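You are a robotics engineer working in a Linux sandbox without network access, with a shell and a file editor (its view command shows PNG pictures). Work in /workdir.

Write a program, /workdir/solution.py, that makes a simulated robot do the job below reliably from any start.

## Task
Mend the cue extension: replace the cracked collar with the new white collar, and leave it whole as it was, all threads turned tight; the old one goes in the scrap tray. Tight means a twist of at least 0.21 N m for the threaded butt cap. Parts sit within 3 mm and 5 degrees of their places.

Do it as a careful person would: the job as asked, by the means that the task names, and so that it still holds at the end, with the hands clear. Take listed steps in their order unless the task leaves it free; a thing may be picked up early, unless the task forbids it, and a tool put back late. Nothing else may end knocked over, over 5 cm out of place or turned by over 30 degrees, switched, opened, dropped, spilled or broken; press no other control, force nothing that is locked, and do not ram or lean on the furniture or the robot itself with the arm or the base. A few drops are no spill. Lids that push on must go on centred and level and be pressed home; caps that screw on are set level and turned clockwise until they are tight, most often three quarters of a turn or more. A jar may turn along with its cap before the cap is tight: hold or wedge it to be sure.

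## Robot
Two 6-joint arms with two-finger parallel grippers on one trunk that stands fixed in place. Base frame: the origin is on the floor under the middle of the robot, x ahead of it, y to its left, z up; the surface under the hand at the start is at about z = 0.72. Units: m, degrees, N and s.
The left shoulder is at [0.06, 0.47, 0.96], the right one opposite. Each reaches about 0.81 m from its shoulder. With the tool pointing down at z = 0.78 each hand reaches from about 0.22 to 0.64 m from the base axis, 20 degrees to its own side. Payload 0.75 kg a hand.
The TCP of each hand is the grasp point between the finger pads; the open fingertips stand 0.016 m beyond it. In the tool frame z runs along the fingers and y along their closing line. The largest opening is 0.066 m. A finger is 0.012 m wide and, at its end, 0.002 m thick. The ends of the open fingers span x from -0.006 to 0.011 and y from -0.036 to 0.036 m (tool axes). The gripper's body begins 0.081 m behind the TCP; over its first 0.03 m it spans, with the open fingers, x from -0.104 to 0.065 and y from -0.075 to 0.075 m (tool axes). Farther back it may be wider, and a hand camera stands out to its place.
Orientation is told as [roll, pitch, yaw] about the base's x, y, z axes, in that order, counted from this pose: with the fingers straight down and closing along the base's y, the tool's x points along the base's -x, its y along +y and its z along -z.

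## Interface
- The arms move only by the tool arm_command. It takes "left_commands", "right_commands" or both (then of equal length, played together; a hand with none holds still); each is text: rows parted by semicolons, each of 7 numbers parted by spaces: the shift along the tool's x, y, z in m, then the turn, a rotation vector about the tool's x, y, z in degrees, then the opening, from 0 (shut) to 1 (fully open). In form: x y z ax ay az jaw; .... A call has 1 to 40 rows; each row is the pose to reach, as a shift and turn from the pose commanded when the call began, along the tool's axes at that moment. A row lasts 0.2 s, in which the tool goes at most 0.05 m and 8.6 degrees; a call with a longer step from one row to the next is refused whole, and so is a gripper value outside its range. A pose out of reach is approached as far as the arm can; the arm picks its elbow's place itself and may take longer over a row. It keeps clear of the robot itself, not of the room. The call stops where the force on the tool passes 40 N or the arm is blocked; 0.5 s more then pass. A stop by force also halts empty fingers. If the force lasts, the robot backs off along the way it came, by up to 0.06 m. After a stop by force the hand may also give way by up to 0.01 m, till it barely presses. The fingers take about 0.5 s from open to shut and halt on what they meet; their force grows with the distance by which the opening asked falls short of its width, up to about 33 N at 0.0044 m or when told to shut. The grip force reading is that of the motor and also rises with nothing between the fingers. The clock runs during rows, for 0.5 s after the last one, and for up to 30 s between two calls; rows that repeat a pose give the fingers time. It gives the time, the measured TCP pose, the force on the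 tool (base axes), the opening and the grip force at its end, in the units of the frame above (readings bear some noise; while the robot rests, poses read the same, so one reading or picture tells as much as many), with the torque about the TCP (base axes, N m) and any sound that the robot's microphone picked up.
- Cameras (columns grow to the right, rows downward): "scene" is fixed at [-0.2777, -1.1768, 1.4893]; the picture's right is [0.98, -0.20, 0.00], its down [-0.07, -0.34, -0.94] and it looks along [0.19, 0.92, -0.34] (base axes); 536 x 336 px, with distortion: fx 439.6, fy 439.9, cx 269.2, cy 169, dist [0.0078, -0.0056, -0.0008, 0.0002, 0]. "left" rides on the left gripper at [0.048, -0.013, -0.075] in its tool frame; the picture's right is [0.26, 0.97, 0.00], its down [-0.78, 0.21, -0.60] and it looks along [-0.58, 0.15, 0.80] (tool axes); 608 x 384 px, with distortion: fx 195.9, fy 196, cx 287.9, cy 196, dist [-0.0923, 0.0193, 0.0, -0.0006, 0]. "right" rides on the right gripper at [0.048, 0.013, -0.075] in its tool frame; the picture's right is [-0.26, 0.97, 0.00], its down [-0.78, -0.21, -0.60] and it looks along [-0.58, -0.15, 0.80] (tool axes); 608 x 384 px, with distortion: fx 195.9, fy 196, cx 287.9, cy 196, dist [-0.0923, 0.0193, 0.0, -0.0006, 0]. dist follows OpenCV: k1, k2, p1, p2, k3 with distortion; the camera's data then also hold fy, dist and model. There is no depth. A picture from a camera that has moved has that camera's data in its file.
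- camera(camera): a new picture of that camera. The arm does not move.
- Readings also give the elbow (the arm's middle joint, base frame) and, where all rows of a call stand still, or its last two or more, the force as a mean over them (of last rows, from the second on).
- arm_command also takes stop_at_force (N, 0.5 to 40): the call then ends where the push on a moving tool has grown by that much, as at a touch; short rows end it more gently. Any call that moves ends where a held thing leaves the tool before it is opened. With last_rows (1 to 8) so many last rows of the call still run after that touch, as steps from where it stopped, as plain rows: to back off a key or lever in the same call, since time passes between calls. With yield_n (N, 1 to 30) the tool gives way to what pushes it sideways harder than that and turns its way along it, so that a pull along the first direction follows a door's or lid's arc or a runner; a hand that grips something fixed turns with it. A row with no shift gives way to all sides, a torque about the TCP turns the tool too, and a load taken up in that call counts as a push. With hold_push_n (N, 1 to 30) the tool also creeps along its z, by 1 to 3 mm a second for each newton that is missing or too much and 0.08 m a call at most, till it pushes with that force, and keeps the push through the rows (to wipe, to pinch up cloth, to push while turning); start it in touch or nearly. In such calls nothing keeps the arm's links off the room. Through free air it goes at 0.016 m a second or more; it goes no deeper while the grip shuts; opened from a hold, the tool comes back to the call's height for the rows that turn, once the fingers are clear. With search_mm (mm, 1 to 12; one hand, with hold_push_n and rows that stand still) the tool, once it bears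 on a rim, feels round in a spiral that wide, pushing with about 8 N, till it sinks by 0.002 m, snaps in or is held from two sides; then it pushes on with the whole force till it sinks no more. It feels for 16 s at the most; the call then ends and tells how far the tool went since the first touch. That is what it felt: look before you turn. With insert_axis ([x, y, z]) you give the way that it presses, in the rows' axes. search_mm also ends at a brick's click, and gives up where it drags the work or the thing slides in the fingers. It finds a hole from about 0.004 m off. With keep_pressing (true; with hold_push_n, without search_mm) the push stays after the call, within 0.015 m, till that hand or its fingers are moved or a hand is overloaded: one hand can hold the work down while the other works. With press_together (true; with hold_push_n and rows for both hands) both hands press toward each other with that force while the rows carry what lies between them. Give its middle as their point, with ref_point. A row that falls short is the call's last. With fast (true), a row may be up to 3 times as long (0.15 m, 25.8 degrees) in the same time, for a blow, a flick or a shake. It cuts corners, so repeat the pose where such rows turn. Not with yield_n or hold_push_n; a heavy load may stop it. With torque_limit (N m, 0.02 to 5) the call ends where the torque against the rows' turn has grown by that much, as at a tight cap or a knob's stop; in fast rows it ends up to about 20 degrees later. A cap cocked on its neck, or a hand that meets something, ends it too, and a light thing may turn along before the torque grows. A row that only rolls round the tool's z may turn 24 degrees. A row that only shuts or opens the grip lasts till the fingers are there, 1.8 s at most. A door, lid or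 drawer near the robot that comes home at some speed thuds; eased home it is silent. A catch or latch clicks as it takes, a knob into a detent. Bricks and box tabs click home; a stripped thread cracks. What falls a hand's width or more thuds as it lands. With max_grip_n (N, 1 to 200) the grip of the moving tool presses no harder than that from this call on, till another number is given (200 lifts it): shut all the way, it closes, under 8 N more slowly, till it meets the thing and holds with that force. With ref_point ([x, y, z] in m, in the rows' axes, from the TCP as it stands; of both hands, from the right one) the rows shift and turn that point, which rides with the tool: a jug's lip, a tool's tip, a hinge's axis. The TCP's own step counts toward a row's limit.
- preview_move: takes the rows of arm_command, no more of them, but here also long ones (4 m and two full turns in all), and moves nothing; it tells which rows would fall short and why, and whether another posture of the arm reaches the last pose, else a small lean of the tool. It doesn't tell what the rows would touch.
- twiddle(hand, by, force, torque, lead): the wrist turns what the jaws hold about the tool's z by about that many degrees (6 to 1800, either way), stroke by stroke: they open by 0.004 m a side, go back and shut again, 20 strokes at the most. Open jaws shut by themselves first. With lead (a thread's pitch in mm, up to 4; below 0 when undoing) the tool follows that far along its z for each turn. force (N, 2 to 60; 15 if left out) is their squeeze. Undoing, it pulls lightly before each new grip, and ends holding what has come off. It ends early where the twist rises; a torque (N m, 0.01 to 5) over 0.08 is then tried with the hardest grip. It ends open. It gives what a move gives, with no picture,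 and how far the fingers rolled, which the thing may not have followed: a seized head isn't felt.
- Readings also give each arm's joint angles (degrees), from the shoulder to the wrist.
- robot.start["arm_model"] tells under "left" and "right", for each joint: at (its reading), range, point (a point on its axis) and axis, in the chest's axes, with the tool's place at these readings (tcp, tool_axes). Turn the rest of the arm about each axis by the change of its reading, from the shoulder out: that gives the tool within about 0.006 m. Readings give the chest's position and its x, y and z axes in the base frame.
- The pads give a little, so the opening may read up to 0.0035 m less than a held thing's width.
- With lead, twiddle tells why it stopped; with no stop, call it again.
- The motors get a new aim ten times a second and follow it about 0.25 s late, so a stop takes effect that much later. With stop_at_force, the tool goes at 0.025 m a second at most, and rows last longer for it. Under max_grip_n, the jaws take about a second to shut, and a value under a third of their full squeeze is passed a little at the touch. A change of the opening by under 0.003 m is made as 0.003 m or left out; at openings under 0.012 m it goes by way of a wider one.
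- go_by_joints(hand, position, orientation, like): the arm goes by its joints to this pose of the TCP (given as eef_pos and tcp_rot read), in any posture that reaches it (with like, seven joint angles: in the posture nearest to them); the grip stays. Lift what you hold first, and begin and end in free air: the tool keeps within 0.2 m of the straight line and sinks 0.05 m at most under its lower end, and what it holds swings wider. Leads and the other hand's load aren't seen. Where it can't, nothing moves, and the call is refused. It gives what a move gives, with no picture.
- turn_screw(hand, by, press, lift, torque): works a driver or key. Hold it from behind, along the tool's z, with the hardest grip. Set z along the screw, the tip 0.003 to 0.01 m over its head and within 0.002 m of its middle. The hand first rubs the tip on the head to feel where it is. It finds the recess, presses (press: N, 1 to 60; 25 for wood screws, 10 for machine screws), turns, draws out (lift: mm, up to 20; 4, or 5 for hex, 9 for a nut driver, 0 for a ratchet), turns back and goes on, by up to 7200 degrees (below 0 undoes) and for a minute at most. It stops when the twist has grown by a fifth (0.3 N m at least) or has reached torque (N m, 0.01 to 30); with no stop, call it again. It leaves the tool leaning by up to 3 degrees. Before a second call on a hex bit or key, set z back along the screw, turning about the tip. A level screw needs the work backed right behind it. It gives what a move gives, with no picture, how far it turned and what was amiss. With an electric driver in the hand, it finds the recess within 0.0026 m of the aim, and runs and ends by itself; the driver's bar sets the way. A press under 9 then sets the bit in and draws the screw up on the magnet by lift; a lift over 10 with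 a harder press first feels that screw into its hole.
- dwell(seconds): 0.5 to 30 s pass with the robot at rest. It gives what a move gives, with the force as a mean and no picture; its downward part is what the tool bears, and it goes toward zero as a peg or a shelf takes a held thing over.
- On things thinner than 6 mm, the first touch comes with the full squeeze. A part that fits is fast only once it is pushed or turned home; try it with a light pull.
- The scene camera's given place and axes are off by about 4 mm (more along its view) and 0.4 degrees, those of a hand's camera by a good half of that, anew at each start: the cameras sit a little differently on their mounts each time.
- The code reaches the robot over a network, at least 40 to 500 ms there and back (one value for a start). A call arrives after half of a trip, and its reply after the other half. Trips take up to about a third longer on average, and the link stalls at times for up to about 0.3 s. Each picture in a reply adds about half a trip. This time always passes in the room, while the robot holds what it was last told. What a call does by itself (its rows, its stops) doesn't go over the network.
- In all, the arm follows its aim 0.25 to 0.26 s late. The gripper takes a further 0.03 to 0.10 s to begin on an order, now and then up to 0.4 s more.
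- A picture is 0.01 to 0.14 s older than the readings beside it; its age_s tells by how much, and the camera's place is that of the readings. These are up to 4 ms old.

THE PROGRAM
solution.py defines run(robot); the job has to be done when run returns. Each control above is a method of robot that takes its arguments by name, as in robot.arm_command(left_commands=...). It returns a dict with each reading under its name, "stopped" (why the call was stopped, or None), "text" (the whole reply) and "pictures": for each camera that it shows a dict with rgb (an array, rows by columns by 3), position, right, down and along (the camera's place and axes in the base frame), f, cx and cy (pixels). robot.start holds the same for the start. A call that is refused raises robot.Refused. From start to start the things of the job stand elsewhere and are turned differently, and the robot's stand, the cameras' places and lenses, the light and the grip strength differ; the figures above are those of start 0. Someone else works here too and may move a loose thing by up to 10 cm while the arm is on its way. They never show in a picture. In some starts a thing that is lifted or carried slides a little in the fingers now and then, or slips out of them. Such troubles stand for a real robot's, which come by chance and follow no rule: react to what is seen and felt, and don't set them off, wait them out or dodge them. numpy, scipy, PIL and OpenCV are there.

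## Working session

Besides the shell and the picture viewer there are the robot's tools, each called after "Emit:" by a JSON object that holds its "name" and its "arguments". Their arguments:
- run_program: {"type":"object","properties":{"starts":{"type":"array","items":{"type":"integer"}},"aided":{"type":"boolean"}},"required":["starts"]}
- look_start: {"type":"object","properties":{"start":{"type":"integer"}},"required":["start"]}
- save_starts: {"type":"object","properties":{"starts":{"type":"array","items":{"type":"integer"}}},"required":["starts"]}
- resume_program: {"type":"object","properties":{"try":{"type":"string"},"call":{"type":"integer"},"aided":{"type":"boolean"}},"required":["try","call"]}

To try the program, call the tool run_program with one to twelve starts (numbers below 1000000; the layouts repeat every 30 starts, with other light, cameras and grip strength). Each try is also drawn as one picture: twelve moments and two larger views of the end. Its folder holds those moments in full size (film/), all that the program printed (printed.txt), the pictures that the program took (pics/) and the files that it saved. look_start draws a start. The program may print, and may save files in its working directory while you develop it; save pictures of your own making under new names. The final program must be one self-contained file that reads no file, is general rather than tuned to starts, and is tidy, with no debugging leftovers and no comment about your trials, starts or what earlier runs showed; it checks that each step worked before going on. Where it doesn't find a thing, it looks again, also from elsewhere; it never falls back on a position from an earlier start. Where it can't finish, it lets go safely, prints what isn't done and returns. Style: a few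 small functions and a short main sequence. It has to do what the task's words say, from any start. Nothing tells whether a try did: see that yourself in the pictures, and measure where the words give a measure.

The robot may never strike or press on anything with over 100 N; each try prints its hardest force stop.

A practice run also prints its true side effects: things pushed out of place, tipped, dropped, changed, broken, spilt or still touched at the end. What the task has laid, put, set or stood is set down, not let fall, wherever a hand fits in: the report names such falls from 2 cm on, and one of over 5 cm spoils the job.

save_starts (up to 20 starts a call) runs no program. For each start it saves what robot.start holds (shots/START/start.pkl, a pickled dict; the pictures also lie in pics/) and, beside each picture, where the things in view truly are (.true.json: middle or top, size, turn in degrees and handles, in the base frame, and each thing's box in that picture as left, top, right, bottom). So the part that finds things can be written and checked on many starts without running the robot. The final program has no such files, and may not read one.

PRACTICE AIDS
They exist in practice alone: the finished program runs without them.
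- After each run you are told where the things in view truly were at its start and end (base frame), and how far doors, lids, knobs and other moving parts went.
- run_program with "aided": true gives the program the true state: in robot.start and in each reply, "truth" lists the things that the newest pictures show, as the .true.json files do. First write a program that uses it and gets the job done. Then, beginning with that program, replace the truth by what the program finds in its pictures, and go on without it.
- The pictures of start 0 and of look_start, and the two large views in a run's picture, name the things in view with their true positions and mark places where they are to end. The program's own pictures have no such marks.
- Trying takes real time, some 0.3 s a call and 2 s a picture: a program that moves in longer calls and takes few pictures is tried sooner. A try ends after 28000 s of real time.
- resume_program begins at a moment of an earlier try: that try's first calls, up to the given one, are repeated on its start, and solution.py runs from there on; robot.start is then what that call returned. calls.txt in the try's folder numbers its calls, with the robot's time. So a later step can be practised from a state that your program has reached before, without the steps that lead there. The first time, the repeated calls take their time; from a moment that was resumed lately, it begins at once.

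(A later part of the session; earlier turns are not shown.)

```bash
cd /workdir; cat src/a_vision.py
```

```text
"""Mend the cue extension: strip the rod, scrap the cracked collar, rebuild with the white one.

Lengths are in metres and heights count from the table. The vise is the landmark: each picture
of it corrects the arm's readings, and the parts are found by their rims in the same pictures.
"""
from typing import NamedTuple

import cv2
import numpy as np
from scipy.ndimage import gaussian_filter1d, map_coordinates
from scipy.spatial.transform import Rotation

UP = np.array([0.0, 0.0, 1.0])
FLAT = np.array([1.0, 1.0, 0.0])
LEVEL = np.eye(3)
FINGERS_DOWN = np.diag([-1.0, 1.0, -1.0])
TABLE = 0.72
ROD_TOP = 0.156
CLEAR = 0.175  # fingertips and held parts travel at this height
PLATE_HALF = np.array([0.04, 0.06])
TRAY_HALF = np.array([0.05, 0.055])
CELL = 0.004
GRID = np.stack(np.meshgrid(np.arange(0.1, 0.8, CELL), np.arange(-0.6, 0.6, CELL), 0.0,
                            indexing="ij"), -1)[:, :, 0]
BLUE, GREEN, RED, YELLOW, BLACK, PALE, CREAM, ORANGE, MIRROR, ANY = range(10)


class Part(NamedTuple):
    name: str
    colour: int
    seat: float  # height of its underside on the rod
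    height: float
    bite: float  # the fingertips end this far above its underside
    leans: tuple = (10, 16)  # leans of the hand, in degrees, that suit it at the rod
    radius: float = 0.0158
    hole: float = 0.006


BUMPER = Part("bumper", BLACK, 0.147, 0.018, 0.003, radius=0.0136, hole=0.0)
CAP = Part("butt cap", GREEN, 0.125, 0.020, 0.004, (0,), radius=0.0155, hole=0.0053)
INLAY = Part("blue ring", BLUE, 0.115, 0.010, 0.003)
WEIGHT = Part("brass weight", YELLOW, 0.101, 0.014, 0.004)
SLEEVE = Part("red sleeve", RED, 0.073, 0.028, 0.014)
TRIM = Part("silver ring", MIRROR, 0.063, 0.010, 0.003)
OLD_COLLAR = Part("cracked collar", CREAM, 0.045, 0.018, 0.008, (22, 28, 34))
NEW_COLLAR = Part("white collar", PALE, 0.045, 0.018, 0.011)
UPPER_PARTS = (BUMPER, CAP, INLAY, WEIGHT, SLEEVE, TRIM)


class Mishap(Exception):
    """A step went wrong and may be tried again."""


class GiveUp(Exception):
    """The job cannot be finished."""


def turn(vector):
    return Rotation.from_rotvec(vector).as_matrix()


def turn_of(R):
    return Rotation.from_matrix(R).as_rotvec()


def unit(v):
    return v / np.linalg.norm(v, axis=-1, keepdims=True)


def apart(a, b):
    """Distance as seen from above."""
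    return np.linalg.norm((a - b)[..., :2], axis=-1)


def bearing(v):
    return np.degrees(np.arctan2(v[1], v[0]))


def spokes(degrees):
    a = np.radians(degrees)
    return np.stack([np.cos(a), np.sin(a), 0 * a], -1)


def lattice(*axes):
    return np.stack(np.meshgrid(*axes), -1).reshape(-1, 3)


def span(half, step):
    return np.linspace(-half, half, 2 * round(half / step) + 1)


def hand_axes(yaw, lean=0.0):
    """Tool axes with the fingers leaning from straight down toward the bearing yaw."""
    return turn(UP * np.radians(yaw)) @ turn([0, -np.radians(lean), 0]) @ FINGERS_DOWN


# ---------------------------------------------------------------- pictures

class View:
    """A picture, balanced so that the table is grey at 1, with the camera's axes and place."""

    def __init__(self, picture, R, eye):
        self.picture, self.R, self.eye = picture, R, eye
        rgb = picture["rgb"].astype("f4")
        pixels = rgb[::4, ::4].reshape(-1, 3)
        light = pixels.mean(1)
        grey = pixels[(light > 90) & (np.ptp(pixels, axis=1) < 0.3 * light)]
        self.image = rgb / (np.median(grey, 0) if len(grey) > 300 else np.float32(160))
        h, s, v = cv2.split(cv2.cvtColor(self.image, cv2.COLOR_RGB2HSV))
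        self.colours = np.stack([
            (h > 190) & (h < 250) & (s > 0.22) & (v > 0.15),
            (h > 100) & (h < 170) & (s > 0.35) & (v > 0.12),
            ((h < 16) | (h > 320)) & (s > 0.3) & (v > 0.2),
            (h > 28) & (h < 60) & (s > 0.4) & (v > 0.25),
            v < 0.33,
            (s < 0.14) & (v > 0.55),
            (h > 25) & (h < 60) & (s > 0.13) & (s < 0.5) & (v > 0.4),
            (h > 12) & (h < 33) & (s > 0.6) & (v > 0.4),
            s < 0.3], -1).astype("f4")
        soft = np.sqrt(cv2.GaussianBlur(self.image, (0, 0), 0.8))
        dv, du = np.gradient(soft, axis=(0, 1))
        self.slopes = np.stack([du * du, du * dv, dv * dv], -1).sum(2)

    def project(self, X):
        Y = (X - self.eye) @ self.R
        depth = np.maximum(Y[..., 2], 1e-6)
        x, y = np.clip(Y[..., 0] / depth, -3, 3), np.clip(Y[..., 1] / depth, -3, 3)
        k1, k2, p1, p2, k3 = self.picture["dist"]
        r2 = x * x + y * y
        gain = 1 + r2 * (k1 + r2 * (k2 + r2 * k3))
        u = x * gain + 2 * p1 * x * y + p2 * (r2 + 2 * x * x)
        v = y * gain + p1 * (r2 + 2 * y * y) + 2 * p2 * x * y
        return np.stack([self.picture["f"] * u + self.picture["cx"],
                         self.picture["fy"] * v + self.picture["cy"]], -1)

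    def sample(self, layer, pixels):
        """A layer's values at these pixels; 0 outside the picture."""
        index = np.clip(np.rint(pixels), -1, layer.shape[1::-1]).astype(int) + 1
        border = [(1, 1), (1, 1)] + [(0, 0)] * (layer.ndim - 2)
        return np.pad(layer, border)[index[..., 1], index[..., 0]]

    def plane(self, height):
        """The points of a level plane, about one for each pixel."""
        x, y = np.meshgrid(np.arange(-1.7, 1.8, 0.005), np.arange(-1.1, 1.1, 0.005))
        rays = np.stack([x.ravel(), y.ravel(), np.ones(x.size)], 1) @ self.R.T
        rays = rays[unit(rays)[:, 2] < -0.45]
        return self.eye + rays * ((height - self.eye[2]) / rays[:, 2:])

    def edges(self, pixels, normals, colour, reach):
        """Offset and weight of the edge along each normal where that colour ends."""
        steps = np.arange(-reach - 2, reach + 2.01, 0.5)
        profile = 0
        for aside in (-0.7, 0.7, 0):
            start = pixels + aside * normals[:, ::-1] * [-1, 1]
            line = (start[:, None] + steps[:, None] * normals[:, None]).astype("f4")
            profile = profile + cv2.remap(self.image, line, None, cv2.INTER_CUBIC) / 3
        layer = np.broadcast_to(colour[:, None], line.shape[:2])
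        share = map_coordinates(self.colours, [line[..., 1], line[..., 0], layer], order=1)
        ends = np.where(colour[:, None] == ANY, 1, np.clip(share[:, 1:-7] - share[:, 7:-1], 0, 1))
        slope = 2 * np.linalg.norm(gaussian_filter1d(profile, 1.0, axis=1, order=1), axis=2)
        middle = slope[:, 4:-4]
        score = middle * ends * (middle >= slope[:, 3:-5]) * (middle >= slope[:, 5:-3])
        best = score.argmax(1) + 4
        a, b, c = (slope[np.arange(len(best)), best + k] for k in (-1, 0, 1))
        offset = steps[best] + 0.25 * (a - c) / np.minimum(a - 2 * b + c, -1e-6)
        return offset, np.clip(score.max(1) / 0.08, 0, 1) ** 2

    def likeness(self, part, places, R=LEVEL):
        """From 0 to 1, how well the part's colour and rims are seen at each of these places."""
        toward = unit(((self.eye - places) @ R) * FLAT)[:, None]

        def arc(which, radius, z, degrees):
            s = spokes(degrees)
            out = s[:, :1] * toward[which] + s[:, 1:2] * np.cross(UP, toward[which])
            return self.project(places[which, None] + (radius * out + z * UP) @ R.T)

        top = part.height - (0.0004 if part.hole else 0.005)
        faces = [arc(slice(None), 0.0105, top, np.arange(30, 360, 60)),
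                 arc(slice(None), part.radius, part.height / 2, np.array([-40, 0, 40]))]
        tint = self.sample(self.colours[..., part.colour], np.hstack(faces)).mean(1)
        kept = tint > 0.2
        near = top if part.colour == MIRROR else 0.0004  # a mirror's side looks like the table
        rims = [arc(kept, part.radius - 0.0003, top, np.linspace(80, 280, 11)),
                arc(kept, part.radius - 0.0003, near, np.linspace(-80, 80, 7))]
        if part.hole:
            rims.append(arc(kept, part.hole, top, np.linspace(-45, 360, 10)))
        a, b = np.moveaxis(unit(np.hstack([r[:, 2:] - r[:, :-2] for r in rims]) + 1e-9), -1, 0)
        slopes = self.sample(self.slopes, np.hstack([r[:, 1:-1] for r in rims]))
        across, along = (np.sqrt(np.abs((slopes * np.stack(w, -1)).sum(-1)))
                         for w in ([b * b, -2 * a * b, a * a], [a * a, 2 * a * b, b * b]))
        score = np.zeros(len(places))
        rim = np.maximum(across - 1.5 * along, 0)
        score[kept] = (0.8 * np.minimum(rim / 0.025, 1) + 0.2 * np.tanh(rim / 0.08)).mean(1)
        return score * np.minimum(tint / 0.4, 1)

    def pinpoint(self, part, places):
        """The part's exact place near these, and from 0 to 1 how well it is seen there."""
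        best = places[self.likeness(part, places).argmax()]
        _, place, share, _ = self.fit(part_shape(part), LEVEL, best, 0.002, 0.01, (4, 3, 2, 2, 2))
        score = self.likeness(part, place + lattice(*[span(0.001, 0.0005)] * 3)).max()
        return place, (score + share) / 2

    def stands_free(self, place):
        """Whether the ground round the place is light, unlike that of the leaflet's drawings."""
        around = self.sample(self.colours, self.project(place + 0.028 * spokes(np.arange(0, 360, 15))))
        return around[:, [BLUE, BLACK]].max(1).mean() < 0.45

    def boxes(self, colour, half, height):
        """Poses of the upright rectangles of that colour and size, the likeliest first."""
        seen = self.sample(np.dstack([self.colours[..., colour], 1 - self.colours[..., BLACK]]),
                           self.project(GRID + height * UP))
        evidence = (2 * seen[..., 0] - 1) * seen[..., 1]
        patch = GRID[:51, :51] - GRID[25, 25]
        turns = [turn(UP * np.radians(yaw)) for yaw in range(-90, 90, 6)]
        scores = []
        for R in turns:
            margin = (np.abs(patch @ R)[..., :2] - half).max(-1)
            inside, around = margin < 0, (margin > 0.004) & (margin < 0.02)
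            scores.append(cv2.filter2D(evidence, -1, inside / inside.sum() - around / around.sum()))
        scores, found = np.array(scores), []
        while scores.max() > 0.75 and len(found) < 4:
            k, i, j = np.unravel_index(scores.argmax(), scores.shape)
            found.append((turns[k], GRID[i, j]))
            scores[:, apart(GRID, GRID[i, j]) < 0.04] = 0
        return found

    def room(self):
        """For each cell of the grid, the radius of the bare table that is seen round it."""
        smooth = np.sqrt(self.slopes[..., 0] + self.slopes[..., 2]) < 0.02
        bare = (self.colours[..., PALE] > 0) & smooth & (self.image.mean(2) < 1.3)
        bare = cv2.erode(cv2.medianBlur(bare.astype("u1"), 3), np.ones((3, 3), "u1"))
        return CELL * cv2.distanceTransform(self.sample(bare, self.project(GRID)), cv2.DIST_L2, 5)

    def fit(self, shape, R, p, shift, tilt, reaches=(8, 8, 6, 4, 3, 2, 2, 2)):
        """Pull a shape's outline onto the edges: pose, share of the outline met, information."""
        prior = np.diag(1 / np.repeat([shift, np.radians(tilt)], 3) ** 2)
        moved = np.zeros(6)
        for reach in reaches:
            X, tangent, outward, colour = shape((self.eye - p) @ R)
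            X = X @ R.T + p
            pixels = self.project(X)
            shown = ((pixels > 3) & (pixels < np.array(self.image.shape[1::-1]) - 4)).all(1)
            if shown.sum() < 15:
                return R, p, 0.0, None
            D = np.stack([(self.project(X + 1e-5 * e) - pixels) / 1e-5 for e in LEVEL], -1)
            normal = unit(np.einsum("nij,nj->ni", D, tangent @ R.T) + 1e-9)[:, ::-1] * [-1, 1]
            normal *= np.sign(np.einsum("ni,nij,nj->n", normal, D, outward @ R.T))[:, None]
            G = np.einsum("ni,nij->nj", normal, D)
            J = np.hstack([G, np.cross(X - p, G)])[shown]
            offset, weight = self.edges(pixels[shown], normal[shown], colour[shown], reach)
            met = (weight > 0.1) & (np.abs(offset) < 1)
            weight = weight / (1 + (4 * offset / reach) ** 2) / (0.2 * reach) ** 2
            information = J.T @ (weight[:, None] * J)
            step = np.linalg.solve(information + prior, J.T @ (weight * offset) - prior @ moved)
            moved += step
            p, R = p + step[:3], turn(step[3:]) @ R
        return R, p, met.sum() / max(len(met), 0.7 * len(X)), information


# ---------------------------------------------------------------- shapes
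# A shape maps the eye's place to outline points, their tangents, outward ways and colours.

def gather(strokes):
    """Join strokes of (points, tangent, outward, visible, colour), keeping what is visible."""
    columns = zip(*[(X, X * 0 + T, X * 0 + N, np.broadcast_to(seen, len(X)), np.full(len(X), c))
                    for X, T, N, seen, c in strokes])
    X, T, N, seen, colour = (np.concatenate(column) for column in columns)
    return X[seen], T[seen], N[seen], colour[seen]


def hole_rim(centre, radius, colour, count):
    out = spokes(np.arange(count) * 360 / count)
    return centre + radius * out, np.cross(UP, out), -out, True, colour


def hidden(X, eye):
    """Which points lie behind the vise's jaws or behind the stack."""
    ray = eye - X
    a, b = ([-0.024, -0.04, 0] - X) / ray, ([0.024, 0.04, 0.042] - X) / ray
    by_jaws = np.maximum(a, b).min(1) > np.maximum(np.minimum(a, b).max(1), 0.008)
    nearest = -(X * ray)[:, :2].sum(1) / (ray[:, :2] ** 2).sum(1)
    nearest = np.clip(nearest, 0, (ROD_TOP - X[:, 2]) / ray[:, 2])
    return by_jaws | (apart(X, -nearest[:, None] * ray) < 0.018)


def vise_shape(stack):
    """The vise's plate and screws, and the coloured parts among those of the stack."""
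    def shape(eye):
        half, strokes = PLATE_HALF - 0.0001, []
        for a, b in ((0, 1), (1, 0)):
            for sign in (-1, 1):
                out, along = sign * LEVEL[b], LEVEL[a]
                facing = eye @ out > half[b]
                X = out * half[b] + np.outer(np.linspace(-0.84, 0.84, 14) * half[a], along)
                X[:, 2] = 0.0005 if facing else 0.00825
                strokes.append((X, along, out + (-UP if facing else UP), True, BLUE))
                screw = np.array([0.0299 * sign, 0.0499 * (2 * a - 1), 0.0116])
                strokes.append(hole_rim(screw, 0.00345, BLUE, 8))
        strokes = [(X, T, N, ~hidden(X, eye), c) for X, T, N, _, c in strokes]
        out, distance = spokes(np.arange(0, 360, 15)), np.hypot(*eye[:2])
        for part in set(stack) & {BUMPER, CAP, INLAY, WEIGHT, SLEEVE}:
            r, ring, colour = part.radius, part.radius * out + part.seat * UP, part.colour
            front = out @ eye > r + 0.003
            if part is BUMPER:
                strokes.append((ring + 0.012 * UP, np.cross(UP, out), out, ~front, colour))
                continue
            strokes.append((ring, np.cross(UP, out), -UP, front, colour))
            spread = np.degrees(np.arccos(min(r / distance, 1)))
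            heights = np.outer(part.seat + np.linspace(0.25, 0.75, 4) * part.height, UP)
            for side in spokes(bearing(eye) + np.array([-spread, spread])):
                strokes.append((r * side + heights, UP, side, distance > 1.3 * r, colour))
        return gather(strokes)
    return shape


def part_shape(part):
    """A part's silhouette and the rim of its hole; the origin is under its middle."""
    r, h, bevel = part.radius, part.height, 0.0003 if part is CAP else 0.0008
    profile = [(r - bevel, 0), (r, bevel), (r, h - bevel), (r - bevel, h)]
    if part is BUMPER:
        profile[2:] = [(r, 0.011), (0.0125, 0.014), (0.0095, 0.0165), (0.005, h)]
    elif part.colour == MIRROR:
        profile = [(r - bevel / 2, h - bevel / 2)]
    X = np.vstack([radius * spokes(np.arange(0, 360, 6)) + z * UP for radius, z in profile])

    def shape(eye):
        Y = (X - eye) @ np.linalg.svd([h / 2 * UP - eye])[2].T
        flat = 1000 * Y[:, 1:] / Y[:, :1]
        hull = cv2.convexHull(flat.astype("f4"), returnPoints=False)[:, 0]
        hull = np.r_[hull, hull[0]]
        length = np.r_[0, np.cumsum(np.linalg.norm(np.diff(flat[hull], axis=0), axis=1))]
        marks = np.arange(40) / 40 * length[-1]
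        k = np.searchsorted(length, marks, "right") - 1
        tangent = X[hull[k + 1]] - X[hull[k]]
        points = X[hull[k]] + tangent * ((marks - length[k]) / np.diff(length)[k])[:, None]
        strokes = [(points, tangent, points - X.mean(0), True, ANY)]
        return gather(strokes + [hole_rim(h * UP, part.hole, ANY, 16)] * (part.hole > 0))
    return shape


def finger_shape(width):
    """The ends of the open fingers, in the tool's axes."""
    outer, outer_way = np.array([[8.63, 2.66, 16], [4.08, 8.47, -20]]) / 1000
    inner, inner_way = np.array([[-0.9, -0.15, 16], [-7.33, 2.05, -20]]) / 1000
    up, across = np.linspace(0.1, 1, 8)[:, None], np.linspace(0.2, 0.8, 4)[:, None]
    end = (outer - inner) * LEVEL[0]
    lines = [(outer + up * outer_way, outer_way, [1, 0, 0]),
             (inner + up * inner_way, inner_way, [-1, -1, 0]),
             (inner + across * end, end, [0, -1, 1])]
    return lambda eye: gather([((X + [0, width / 2, 0]) * m, T * m, N * m, True, BLACK)
                               for m in np.array([[1, 1, 1], [1, -1, 1]]) for X, T, N in lines])


def find_vise(view, stack, near=None):
    """The vise's pose in the view and the fit's information, or None."""
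    best, best_share = None, 0.42
    for R, p in view.boxes(BLUE, PLATE_HALF, 0.008):
        if near is None or apart(p, near) < 0.1:
            R, p, _, _ = view.fit(vise_shape(stack), R, p, 0.02, 4, (14, 14, 12, 10, 8, 6))
            R, p, share, information = view.fit(vise_shape(stack), R, p, 0.02, 4)
            if share > best_share and R[2, 2] > np.cos(np.radians(12)) and abs(p[2]) < 0.06:
                best, best_share = (R, p, information), share
    return best
```

```bash
cd /workdir; cat src/b_arm.py
```

```text
# ---------------------------------------------------------------- arms

JOINTS = [0, 1, 3, 4, 5, 6]
PLAY = np.radians([0.10, 0.75, 0.28, 0.12, 0.08, 0.12])  # friction holds each joint this far back
SAG = np.radians([0, -1.1, -0.45, 0, 0, 0])
STIFFNESS = np.array([43, 265, 227, 10, 37, 10])  # of the joints, in N m a radian
UPPER_ARM, FOREARM, HAND = 0.306, 0.3, 0.2
STRETCH = 0.594  # with the wrist farther from the shoulder, the arm gets unsteady
OPEN = 0.8
ROLL_END = 160


def spreads(joints, shift, tilt):
    """Covariance of the errors in the readings: joint angles, then shift and turn of the tool."""
    return np.diag(np.r_[np.radians(joints), shift, np.radians([tilt] * 3)] ** 2)


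class Arm:
    """One arm: its kinematics, what is known of the errors in its readings, and its moves."""

    def __init__(self, robot, side):
        self.robot, self.side = robot, side
        start = robot.start
        model = start["arm_model"][side]
        chest, origin = np.array(start["chest axes"]).T, start["chest position"] - TABLE * UP
        self.q0 = np.radians(model["at"])[JOINTS]
        self.points = np.array(model["point"])[JOINTS] @ chest.T + origin
        self.axes = unit(np.array(model["axis"])[JOINTS] @ chest.T)
        self.tool = (chest @ model["tcp"] + origin,
                     turn(turn_of(chest @ np.array(model["tool_axes"]).T)))
        self.low, self.high = (np.radians(model["range"])[JOINTS] + np.radians([4, -4])).T
        self.low[2] = np.radians(28)  # keeps the elbow from stretching straight
        self.sign = s = 1 if side == "left" else -1
        self.lens = np.array([0.048, -0.0127 * s, -0.0752])
        self.lens_axes = turn(turn_of(np.array([[0.256 * s, 0.9667, 0],
                                                [-0.7757, 0.2054 * s, -0.5967],
                                                [-0.5768, 0.1527 * s, 0.8024]]).T))
        self.error = self.lasting_error = np.zeros(12)
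        self.doubt = spreads([2, 0.5, 0.5, 2, 3, 2], [0.02, 0.02, 0.008], 0.3)
        self.jaw, self.holding, self.ready, self.heard = 1.0, False, False, ""
        self.read(start)
        self.aim = self.q

    def kinematics(self, q):
        """Place, axes and Jacobian of the tool as the motors would read them."""
        R, t, axes, points = LEVEL, np.zeros(3), [], []
        for axis, point, r in zip(self.axes, self.points, turn(self.axes * (q - self.q0)[:, None])):
            axes.append(R @ axis)
            points.append(R @ point + t)
            R, t = R @ r, t + R @ (point - r @ point)
        p = R @ self.tool[0] + t
        return p, R @ self.tool[1], np.hstack([np.cross(axes, p - np.array(points)), axes]).T

    def corrected(self, q):
        p, R, J = self.kinematics(q + self.error[:6])
        return p + self.error[6:9], turn(self.error[9:]) @ R, J

    def pose(self):
        return self.corrected(self.q)[:2]

    def wrist(self):
        """The wrist's roll in degrees, counter-clockwise as seen from above."""
        return self.sign * np.degrees(self.q[5])

    def solve(self, model, p, R, seed, slop=(0.1, 0.1, 0.1, 0.1, 0.1, 0.5), freedom=1000):
        """Joint angles for a pose, trading its slop (mm, degrees) against leaving the seed."""
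        weight = 1 / np.r_[np.array(slop[:3]) / 1000, np.radians(slop[3:])]
        stay, q = np.ones(6) / np.radians(freedom) ** 2, seed
        for _ in range(25):
            p0, R0, J = model(q)
            J, miss = weight[:, None] * J, weight * np.r_[p - p0, turn_of(R @ R0.T)]
            free = np.ones(6, bool)
            for _ in range(2):
                step = np.linalg.solve((J * free).T @ (J * free) + np.diag(stay + 100),
                                       free * (J.T @ miss + stay * (seed - q)))
                free &= ~((q <= self.low) & (step < 0) | (q >= self.high) & (step > 0))
            step /= max(1, np.abs(step).max() / 0.3)
            q = np.clip(q + step, np.minimum(self.low, q), np.maximum(self.high, q))
            if np.abs(step).max() < 1e-4:
                break
        return q

    def shoulder(self):
        return self.points[1] + self.error[6:9]

    def facing(self, point):
        return bearing(point - self.shoulder())

    def reaches(self, p, R):
        """Whether the pose is in reach with the wrist well bent."""
        wrist = p - HAND * R[:, 2] - self.shoulder()
        length = np.linalg.norm(wrist)
        if not 0.2 < length < STRETCH:
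            return False
        drop = np.arccos((length ** 2 + FOREARM ** 2 - UPPER_ARM ** 2) / (2 * length * FOREARM))
        pitch, ahead = np.arcsin(wrist[2] / length) - drop, unit(wrist * FLAT)
        below = np.sin(pitch) * ahead - np.cos(pitch) * UP
        return R[:, 2] @ below > np.sin(np.radians(10))

    def eased(self, p, R):
        """The axes, leaned outward as far as it takes to keep the elbow bent at this place."""
        wrist = p - HAND * R[:, 2] - self.shoulder()
        excess = max(np.linalg.norm(wrist) - STRETCH, 0)
        return turn(excess / HAND * np.cross(unit(wrist * FLAT), UP)) @ R

    def read(self, reply):
        side = self.side
        R = Rotation.from_euler("xyz", reply[side + "_tcp_rot"], degrees=True).as_matrix()
        self.q = self.solve(self.kinematics, reply[side + "_eef_pos"] - TABLE * UP,
                            R @ FINGERS_DOWN, np.radians(reply[side + "_joint angles"])[JOINTS],
                            (0.15, 0.15, 0.15, 0.06, 0.06, 0.06), 0.1)
        self.width = reply[side + "_gripper_width"]
        self.push = reply[side + "_ft_force"][2]
        self.twist = reply[side + "_wrist_torque"][2]
        self.heard += str(reply.get("heard", ""))

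    def look(self):
        picture = self.robot.camera(camera=self.side)["pictures"][self.side]
        p, R = self.pose()
        return View(picture, R @ self.lens_axes, p + R @ self.lens)

    def find_lens(self):
        """Measure the camera's place on the hand from the open fingertips."""
        p, R = self.pose()
        _, seen, share, _ = self.look().fit(finger_shape(self.width), R, p, 0.004, 0.001,
                                            (12, 12, 8, 6, 4, 3, 2, 2))
        if share > 0.8:
            self.lens = self.lens - R.T @ (seen - p)
        return share > 0.8

    def correct(self, view, seen, true, information, lasting):
        """Correct the readings and the view by a landmark's seen and true (axes, place)."""
        p, _, J = self.corrected(self.q)
        H = np.hstack([J, np.eye(6)])
        H[:3] += np.cross(LEVEL, p - seen[1]) @ H[3:]
        miss = np.r_[true[1] - seen[1], turn_of(true[0] @ seen[0].T)]
        miss += H @ (self.error - self.lasting_error)
        doubt = self.doubt + spreads([0.05, 0.1, 0.1, 0.2, 0.2, 0.4], [0.001] * 3, 0.05)
        gain = H.T @ np.linalg.inv(H @ doubt @ H.T + np.linalg.inv(information + np.eye(6)))
        self.error = self.lasting_error + doubt @ gain @ miss
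        if lasting:
            self.lasting_error = self.lasting_error + self.doubt @ gain @ miss
            self.doubt = self.doubt - self.doubt @ gain @ H @ self.doubt
        p, R = self.pose()
        view.R, view.eye = R @ self.lens_axes, p + R @ self.lens

    def send(self, rows, **options):
        """Play rows; true if the call ended early in the way that its options ask for."""
        text = ";".join(" ".join("%.6f" % v for v in [*row, self.jaw]) for row in rows)
        reply = self.robot.arm_command(**{self.side + "_commands": text}, **options)
        self.read(reply)
        if reply["stopped"]:
            self.aim = self.q
        elif "hold_push_n" in options:
            self.aim = self.pushing(options["hold_push_n"])
        if self.holding and self.width < 0.008:
            self.holding = False
            raise Mishap("the part is no longer in the fingers")
        if reply["stopped"] and not {"torque_limit", "search_mm"} & set(options):
            raise Mishap(reply["stopped"])
        return bool(reply["stopped"])

    def follow(self, path, pressing=False):
        """Pass through joint angles, leading each joint by its friction and sag."""
        before = last = self.q
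        lead, aims = np.clip(self.aim - before, -PLAY, PLAY), [self.aim]
        for q in path:
            turning = np.abs(q - last) > np.radians(0.05)
            lead = np.where(turning, np.sign(q - last) * PLAY, lead)
            last = np.where(turning, q, last)
            step = q + lead - aims[-1]
            speed = self.kinematics(q)[2] @ step
            pieces = int(max(np.linalg.norm(speed[:3]) / 0.042, np.linalg.norm(speed[3:]) / 0.13,
                             np.abs(step[:5]).max() / 0.1))
            aims += list(aims[-1] + np.outer(np.arange(1, pieces + 2) / (pieces + 1), step))
        poses = [self.kinematics(aim + SAG)[:2] for aim in aims + aims[-1:]]
        for first in range(0, len(poses) - 1, 40):
            p0, R0 = poses[first]
            self.send([[*(R0.T @ (p - p0)), *np.degrees(turn_of(R0.T @ R))]
                       for p, R in poses[first + 1:first + 41]])
        moved = np.abs(self.q - before) > np.radians(0.3)
        rest = np.where(moved, lead, np.clip(aims[-1] - self.q, -PLAY, PLAY))
        self.aim = aims[-1] if pressing else self.q + rest

    def move(self, *poses, step=0.03, pressing=False):
        """Go straight through the poses; with pressing, the last may lie beyond a contact."""
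        path, (p0, R0) = [self.q], self.pose()
        for p, R in poses:
            w = turn_of(R @ R0.T)
            count = int(max(np.linalg.norm(p - p0) / step, np.linalg.norm(w) / 0.1)) + 1
            for f in np.arange(1, count + 1) / count:
                path.append(self.solve(self.corrected, p0 + f * (p - p0), turn(f * w) @ R0, path[-1]))
            p0, R0 = p, R
        self.follow(path[1:], pressing)

    def settle(self, p, R, across=0.0008, upright=0.0012):
        """Trim until the tool rests at the pose, sparing the sticky shoulder joint."""
        for _ in range(8):
            p0, R0 = self.pose()
            tilt = np.degrees(np.linalg.norm(turn_of(R0 @ R.T)[:2]))
            if apart(p0, p) < across and abs(p0[2] - p[2]) < upright and tilt < 1 or self.push > 14:
                return
            if np.linalg.norm(p0 - p) > 0.006:
                self.move((p, R))
            else:
                slop = (0.2, 0.2, 300 * upright, 0.4, 0.4, 2)
                self.follow([self.solve(self.corrected, p, R, self.q, slop, [2, 0.25, 2, 2, 2, 2])])

    def lower_until_touch(self, p, R):
        """Come down on the pose from just above it, step by step, until something bears."""
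        self.move((p + 0.008 * UP, R), step=0.015)
        free = self.push
        for depth in np.arange(-0.003, 0.016, 0.004):
            self.move((p - depth * UP, R), step=0.004, pressing=True)
            if self.push > free + 5 or self.pose()[0][2] > p[2] - depth + 0.005:
                return

    def pushing(self, force):
        """The aim with which the tool pushes straight down on what it touches."""
        return self.q - force * self.kinematics(self.q)[2][2] / STIFFNESS

    def relax(self):
        if (np.abs(self.aim - self.q) > 1.01 * PLAY).any():
            self.move(self.pose())

    def shut(self, force=200, holding=True):
        self.jaw, self.holding = 0.0, holding
        self.send([[0] * 6] * 2, max_grip_n=force)

    def open(self):
        self.holding = False
        self.relax()
        self.jaw = OPEN
        self.send([[0] * 6] * 2, max_grip_n=200)

    def roll(self, to, step=20, **options):
        """Roll the wrist to that angle; true if a torque limit ended it."""
        angle = self.wrist() - to
        count, stopped = int(abs(angle) / step) + 1, False
        for first in range(0, count, 40):
            rows = [[0] * 5 + [angle * (i + 1) / count] for i in range(min(count - first, 40))]
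            stopped = stopped or self.send(rows, **options)
        self.aim = np.r_[self.aim[:5], self.q[5]]
        return stopped
```

```bash
cd /workdir; sed -n 1,330p src/c_job.py
```

```text
# ---------------------------------------------------------------- the job

PAD = np.array([0.0038, 0, 0.016])  # middle of the fingertips, in the tool's axes
PALM = 0.088  # the rod's end may stand this far into the hand
ROLL_AXIS = np.array([0, 0, 0.016])
HAND_BOXES = np.array([[[-5, -34, 6], [11, 34, 16]],
                       [[-9, -38, -4], [13, 38, 6]],
                       [[-12, -44, -14], [16, 44, -4]],
                       [[-16, -52, -24], [20, 52, -14]],
                       [[-22, -69, -81], [28, 69, -24]],
                       [[25, -35, -110], [68, 35, -60]],
                       [[-32, -75, -300], [35, 75, -81]],
                       [[-110, -30, -200], [0, 30, -88]]]) / 1000
LOOKOUTS = np.array([[x, y, 0] for x in (0.42, 0.28, 0.53) for y in (0.1, -0.1, 0.28, -0.28)])
SPOTS = GRID[::3, ::3].reshape(-1, 3)
NEARBY = lattice(span(0.007, 0.0005), span(0.007, 0.0005), span(0.009, 0.003))
ON_AXIS = [span(0.0015, 0.0005)] * 2
PLANK = lattice(0.172, span(0.16, 0.02), [0.08, 0.1, 0.12, 0.14])  # the robot's own front edge
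LEANS = (10, 0, 16, 22, 28, 34)
TIGHT = 0.42  # N m as read, with a margin for the wrist's friction


def clearance(p, R, points):
    """Least distance of the points from the open hand."""
    local = ((points - p) @ R)[:, None]
    outside = np.maximum(HAND_BOXES[:, 0] - local, local - HAND_BOXES[:, 1])
    return (np.linalg.norm(np.maximum(outside, 0), axis=2) + np.minimum(outside.max(2), 0)).min()


class Job:
    def __init__(self, robot):
        self.arms = [Arm(robot, side) for side in ("left", "right")]
        self.arm = self.main = self.vise = self.tray = self.held = None
        self.stack = {OLD_COLLAR, *UPPER_PARTS}  # the parts that haven't been touched yet
        self.places, self.fast = {}, set()
        self.usable = SPOTS[:, 0] > 0.26  # the spots where a part may be parked
        self.lean, self.offset = 0.0, PAD  # how the part lies in the hand

    # ------------------------------------------------------------ getting about

    def rod(self, height):
        return self.vise[1] + height * UP

    def on_rod(self, place):
        return apart(place, self.rod(0)) < 0.005 and place[2] > 0.03

    def in_tray(self, place):
        return (np.abs((place - self.tray[1]) @ self.tray[0])[:2] < TRAY_HALF - 0.01).all()

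    def held_place(self):
        p, R = self.arm.pose()
        return p + R @ self.offset

    def carrying(self, place, R=None):
        """The tool pose that has the held part level at this place."""
        if R is None:
            R = hand_axes(self.arm.facing(place), self.lean)
            R = self.arm.eased(place - R @ self.offset, R)
        return place - R @ self.offset, R

    def above(self, p, R):
        lowest = (R @ (self.offset if self.held else PAD))[2]
        p = np.r_[p[:2], max(p[2], CLEAR - lowest)]
        return p, self.arm.eased(p, R)

    def rise(self, step=0.03):
        target = self.above(*self.arm.pose())
        for _ in range(3):
            if self.arm.pose()[0][2] < target[0][2] - 0.008:
                self.arm.move(target, step=step)
        if abs(self.arm.wrist()) > 110:
            self.arm.roll(0)

    def travel(self, p, R):
        self.rise()
        over = self.above(p, R)
        self.arm.move(over)
        if over[0][2] > p[2] + 0.002:
            self.arm.move((p, R), step=0.02)

    def rest(self):
        if self.arm:
            p = np.array([0.26, 0.33 * self.arm.sign, 0.33])
            self.travel(p, hand_axes(self.arm.facing(p)))
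        self.arm = None

    def use(self, arm):
        if arm is not self.arm:
            self.rest()
            self.arm = arm
        if self.vise and not arm.ready:
            self.calibrate()

    def nearest_arm(self, point):
        return min(self.arms, key=lambda arm: apart(arm.shoulder(), point))

    def hover(self, point, height=0.195):
        """Go where the camera sees the point clear of the fingers."""
        yaw = self.arm.facing(point)
        for lean in [self.lean] if self.held else [10, 20, 30, 40]:
            back = height * (np.tan(np.radians(lean)) - 0.18) * spokes(np.array(yaw))
            p, R = point * FLAT + height * UP - back, hand_axes(yaw, lean)
            if self.arm.reaches(p, R):
                break
        self.travel(*self.above(p, R))

    # ------------------------------------------------------------ looking

    def look(self, at_vise=False):
        """Take a picture; at the vise, correct the arm's readings by it."""
        view = self.arm.look()
        if not at_vise:
            return view
        R, p, share, information = view.fit(vise_shape(self.stack), *self.vise, 0.01, 2)
        if share < 0.4 or not self.arm.ready:
            found = find_vise(view, self.stack, self.rod(0))
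            if not found:
                raise Mishap("the vise is not in view")
            R, p, information = found
            R = R if R[:, 0] @ self.vise[0][:, 0] > 0 else R * [-1, -1, 1]
        lasting = INLAY in self.stack or not self.arm.ready
        self.arm.correct(view, (R, p), self.vise, information, lasting)
        return view

    def set_vise(self, view):
        found = find_vise(view, self.stack)
        if found:
            R, p, _ = found
            away = R[:, 0] * np.sign(R[:, 0] @ p)
            self.vise = turn(UP * np.radians(bearing(away))), p * FLAT
        return found

    def calibrate(self):
        """Measure where the camera sits and how the readings err, from round the vise."""
        arm, lens_found = self.arm, False
        toward = arm.facing(self.rod(0))
        distance = min(apart(arm.shoulder(), self.rod(0)) - 0.04, 0.63)
        for index, aside in enumerate((0, 8, -8)):
            point = arm.shoulder() * FLAT + distance * spokes(np.array(toward + aside))
            self.hover(point, 0.25 - 0.02 * index)
            lens_found = lens_found or arm.find_lens()
            if arm is self.main and index == 0:
                self.set_vise(arm.look())
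            self.look(at_vise=True)
        arm.ready = True

    def survey(self):
        """Find the vise, choose the arm that works at it, and find the tray and the new collar."""
        for arm in self.arms:
            self.use(arm)
        for point in LOOKOUTS:
            self.use(self.nearest_arm(point))
            self.hover(point, 0.3)
            if self.set_vise(self.arm.look()):
                break
        else:
            raise GiveUp("the vise was not found")
        self.main = self.nearest_arm(self.rod(0))
        self.use(self.main)
        self.places = {part: self.rod(part.seat) for part in self.stack}
        self.find(NEW_COLLAR)
        self.find_tray()
        return True

    def views(self, near):
        """Pictures from over a place, then from ever farther round it."""
        for index, point in enumerate([near, *LOOKOUTS[np.argsort(apart(LOOKOUTS, near))]]):
            yield self.look_at(point, 0.27 if index else 0.195)

    def look_at(self, point, height=0.195):
        if not self.held:
            able = [arm for arm in (self.arm, self.main) if arm and arm.ready
                    and apart(arm.shoulder(), point) < 0.72]
            self.use(self.main if self.on_rod(point) else (able + [self.nearest_arm(point)])[0])
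        self.hover(point, height)
        return self.look(at_vise=self.on_rod(point))

    def find_tray(self):
        for view in self.views(self.tray[1] if self.tray else self.rod(0)):
            found = view.boxes(ORANGE, TRAY_HALF, 0.014)
            if found:
                self.tray = found[0]
                return
        raise GiveUp("the scrap tray was not found")

    def spot(self, view, part, expected):
        """Where the part stands in this view, on the rod or on the table, or None."""
        if part in self.places and apart(expected, self.rod(0)) < 0.03:
            heights = np.arange(part.seat - 0.003, ROD_TOP + 0.002, 0.001)
            place, quality = view.pinpoint(part, self.rod(0) + lattice(*ON_AXIS, heights))
            if quality > 0.55:
                return place
        places = view.plane(part.height) - part.height * UP
        local = (places - self.rod(0)) @ self.vise[0]
        places = places[(local[:, 0] < 0.2) & (np.abs(local[:, :2]) > PLATE_HALF + 0.004).any(1)]
        for other in set(self.places) - {part}:
            top = self.places[other] + other.height * UP - view.eye
            miss = np.cross(unit(places + part.height * UP - view.eye), top)
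            places = places[np.linalg.norm(miss, axis=1) > 0.08 * np.linalg.norm(top)]
        score, finds = view.likeness(part, places) + 0.3 * (apart(places, expected) < 0.02), []
        for _ in range(3):
            best = places[score.argmax()]
            score[apart(places, best) < 0.02] = 0
            place, quality = view.pinpoint(part, best + NEARBY)
            if quality > 0.66 and view.stands_free(place):
                finds.append((apart(place, expected) < 0.025, quality, tuple(place)))
        return np.array(max(finds)[2]) if finds else None

    def find(self, part):
        """Look for the part where it should be, then elsewhere; a find is checked from above."""
        expected = self.places.get(part, self.rod(0))
        for index, view in enumerate(self.views(expected)):
            place = self.spot(view, part, expected)
            if place is not None and (index or apart(place, expected) > 0.03):
                second = self.spot(self.look_at(place), part, place)
                place = second if second is not None and apart(second, place) < 0.025 else None
            if place is not None:
                self.places[part] = place
                return place
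        raise GiveUp("the %s was not found" % part.name)

    def measure(self, part):
        """The part's place, from close by."""
        place = self.places[part]
        view = self.look(at_vise=self.on_rod(place))
        places = place + NEARBY
        if self.on_rod(place):
            places = self.rod(place[2]) + lattice(*ON_AXIS, span(0.006, 0.0005))
        place, quality = view.pinpoint(part, places)
        if quality < 0.5:
            raise Mishap("the %s is not where it was" % part.name)
        self.places[part] = place
        return place

    def check_hold(self, view):
        """Measure how the part lies in the fingers, as it may have slid or tipped."""
        part, (p, R) = self.held, self.arm.pose()
        middle = part.bite + 0.003
        best = 0
        for tip in (0, -8, 8, -16, 16, -24, 24):
            axes = R @ hand_axes(0, self.lean + tip).T
            grip = self.offset + middle * (hand_axes(0, self.lean) - hand_axes(0, self.lean + tip))[2]
            places = p + (grip + lattice(span(0.007, 0.0005), 0, span(0.007, 0.0005))) @ R.T
            score = view.likeness(part, places, axes) - np.linalg.norm(places - p - R @ grip, axis=1) * 15
            if score.max() > best + (0.08 if tip else 0):
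                best, found = score.max(), (axes, places[score.argmax()], tip)
        if best < 0.3:
            raise Mishap("the %s lies askew in the fingers" % part.name)
        axes, place, _, _ = view.fit(part_shape(part), *found[:2], 0.001,
                                     3 if found[2] else 0.01, (3, 2, 2, 2))
        up = R.T @ axes[:, 2]
        self.offset, self.lean = R.T @ (place - p), np.degrees(np.arctan2(-up[0], -up[2]))

    # ------------------------------------------------------------ planning

    def obstacles(self, but):
        """Points on the vise, the rod, the tray's rim and the other parts."""
        vise = [lattice(span(0.04, 0.008), span(0.06, 0.008), 0.01),
                lattice(span(0.022, 0.007), span(0.038, 0.008), [0.025, 0.04]),
                lattice(span(0.024, 0.008), [-0.05, -0.06, -0.07], 0.032),
                lattice([-0.004, 0.004], [-0.004, 0.004], np.linspace(0.04, ROD_TOP, 16))]
        rim = lattice(span(TRAY_HALF[0], 0.005), span(TRAY_HALF[1], 0.005), 0.025)
        rim = rim[(np.abs(rim[:, :2]) > TRAY_HALF - 0.006).any(1)]
        parts = [place + part.radius * spokes(np.arange(0, 360, 30)) + part.height * UP
                 for part, place in self.places.items() if part is not but]
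        return np.vstack([np.vstack(vise) @ self.vise[0].T + self.vise[1],
                          rim @ self.tray[0].T + self.tray[1], *parts])

    def approach(self, arm, lean, part, place):
        """Tool axes with which the hand gets at the part at this place, or None."""
        tips, yaw = place + part.bite * UP, arm.facing(place)
        if self.on_rod(place):
            R = hand_axes(yaw, lean)
            suits = arm is self.main and lean in part.leans
            return R if suits and (part is CAP or arm.reaches(tips - R @ PAD, R)) else None
        drift = arm.pose()[0] - arm.kinematics(arm.q)[0]
        points = np.vstack([self.obstacles(part), PLANK + [drift[0], place[1], 0]])
        best, best_score = None, -np.inf
        for aside in sorted(range(-105, 106, 15), key=abs):
            R = hand_axes(yaw + aside, lean)
            p = tips - R @ PAD
            if arm.reaches(p, R) and arm.reaches(p + 0.04 * UP, R):
                room = clearance(p, R, points)
                score = min(room, 0.01) - abs(aside) * 4e-5
                if room > 0.001 and score > best_score:
                    best, best_score = R, score
                if room > 0.01:
                    break
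        return best

    def tray_place(self, arm, lean):
        """A place in the tray and tool axes to lay the collar there, nearly level, or None."""
        for back in (0, 0.01, 0.02):
            place = self.tray[1] + 0.004 * UP - back * spokes(np.array(arm.facing(self.tray[1])))
            for tip in (0, -6, 6, -12, 12):
                R = self.approach(arm, lean + tip, OLD_COLLAR, place)
                if R is not None:
                    return place, R
        return None

    def finishers(self, part):
        """The arms and leans that can bring the part to its last place."""
        if part is not OLD_COLLAR:
            seat = self.rod(part.seat)
            return [(self.main, lean) for lean in part.leans
                    if self.approach(self.main, lean, part, seat) is not None]
        return [(arm, lean) for lean in LEANS for arm in self.arms if self.tray_place(arm, lean)]

    def way_to(self, part):
        """Arm, lean and tool axes to take the part with, and whether they suit its last place."""
        finishers = self.finishers(part)
        for arm, lean in finishers + [(arm, lean) for lean in LEANS for arm in self.arms]:
            R = self.approach(arm, lean, part, self.places[part])
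            if R is not None:
                return arm, lean, R, (arm, lean) in finishers
        raise GiveUp("no hand can get at the %s" % part.name)

    def parking(self, allowed):
        """The best of the allowed spots for the held part, with the tool's axes, or None."""
        part, arm, finishers = self.held, self.arm, self.finishers(self.held)
        allowed = allowed & (apart(SPOTS, self.rod(0)) > 0.125) & (apart(SPOTS, self.tray[1]) > 0.11)
        allowed &= (SPOTS - self.rod(0)) @ self.vise[0][:, 0] < 0.06
        for other in set(self.places) - {part}:
            allowed &= apart(SPOTS, self.places[other]) > 0.065
        spots = SPOTS[allowed]
        strain = np.maximum(np.abs(apart(spots, arm.shoulder()) - 0.47) - 0.06, 0)
        strain += np.maximum(0.3 - spots[:, 0], 0)
        spots = [spot for spot in spots[np.argsort(apart(spots, self.rod(0)) + 2 * strain)]
                 if arm.reaches(*self.carrying(spot, hand_axes(arm.facing(spot), self.lean)))]
        for ways in (finishers, [(arm, self.lean)]):
```

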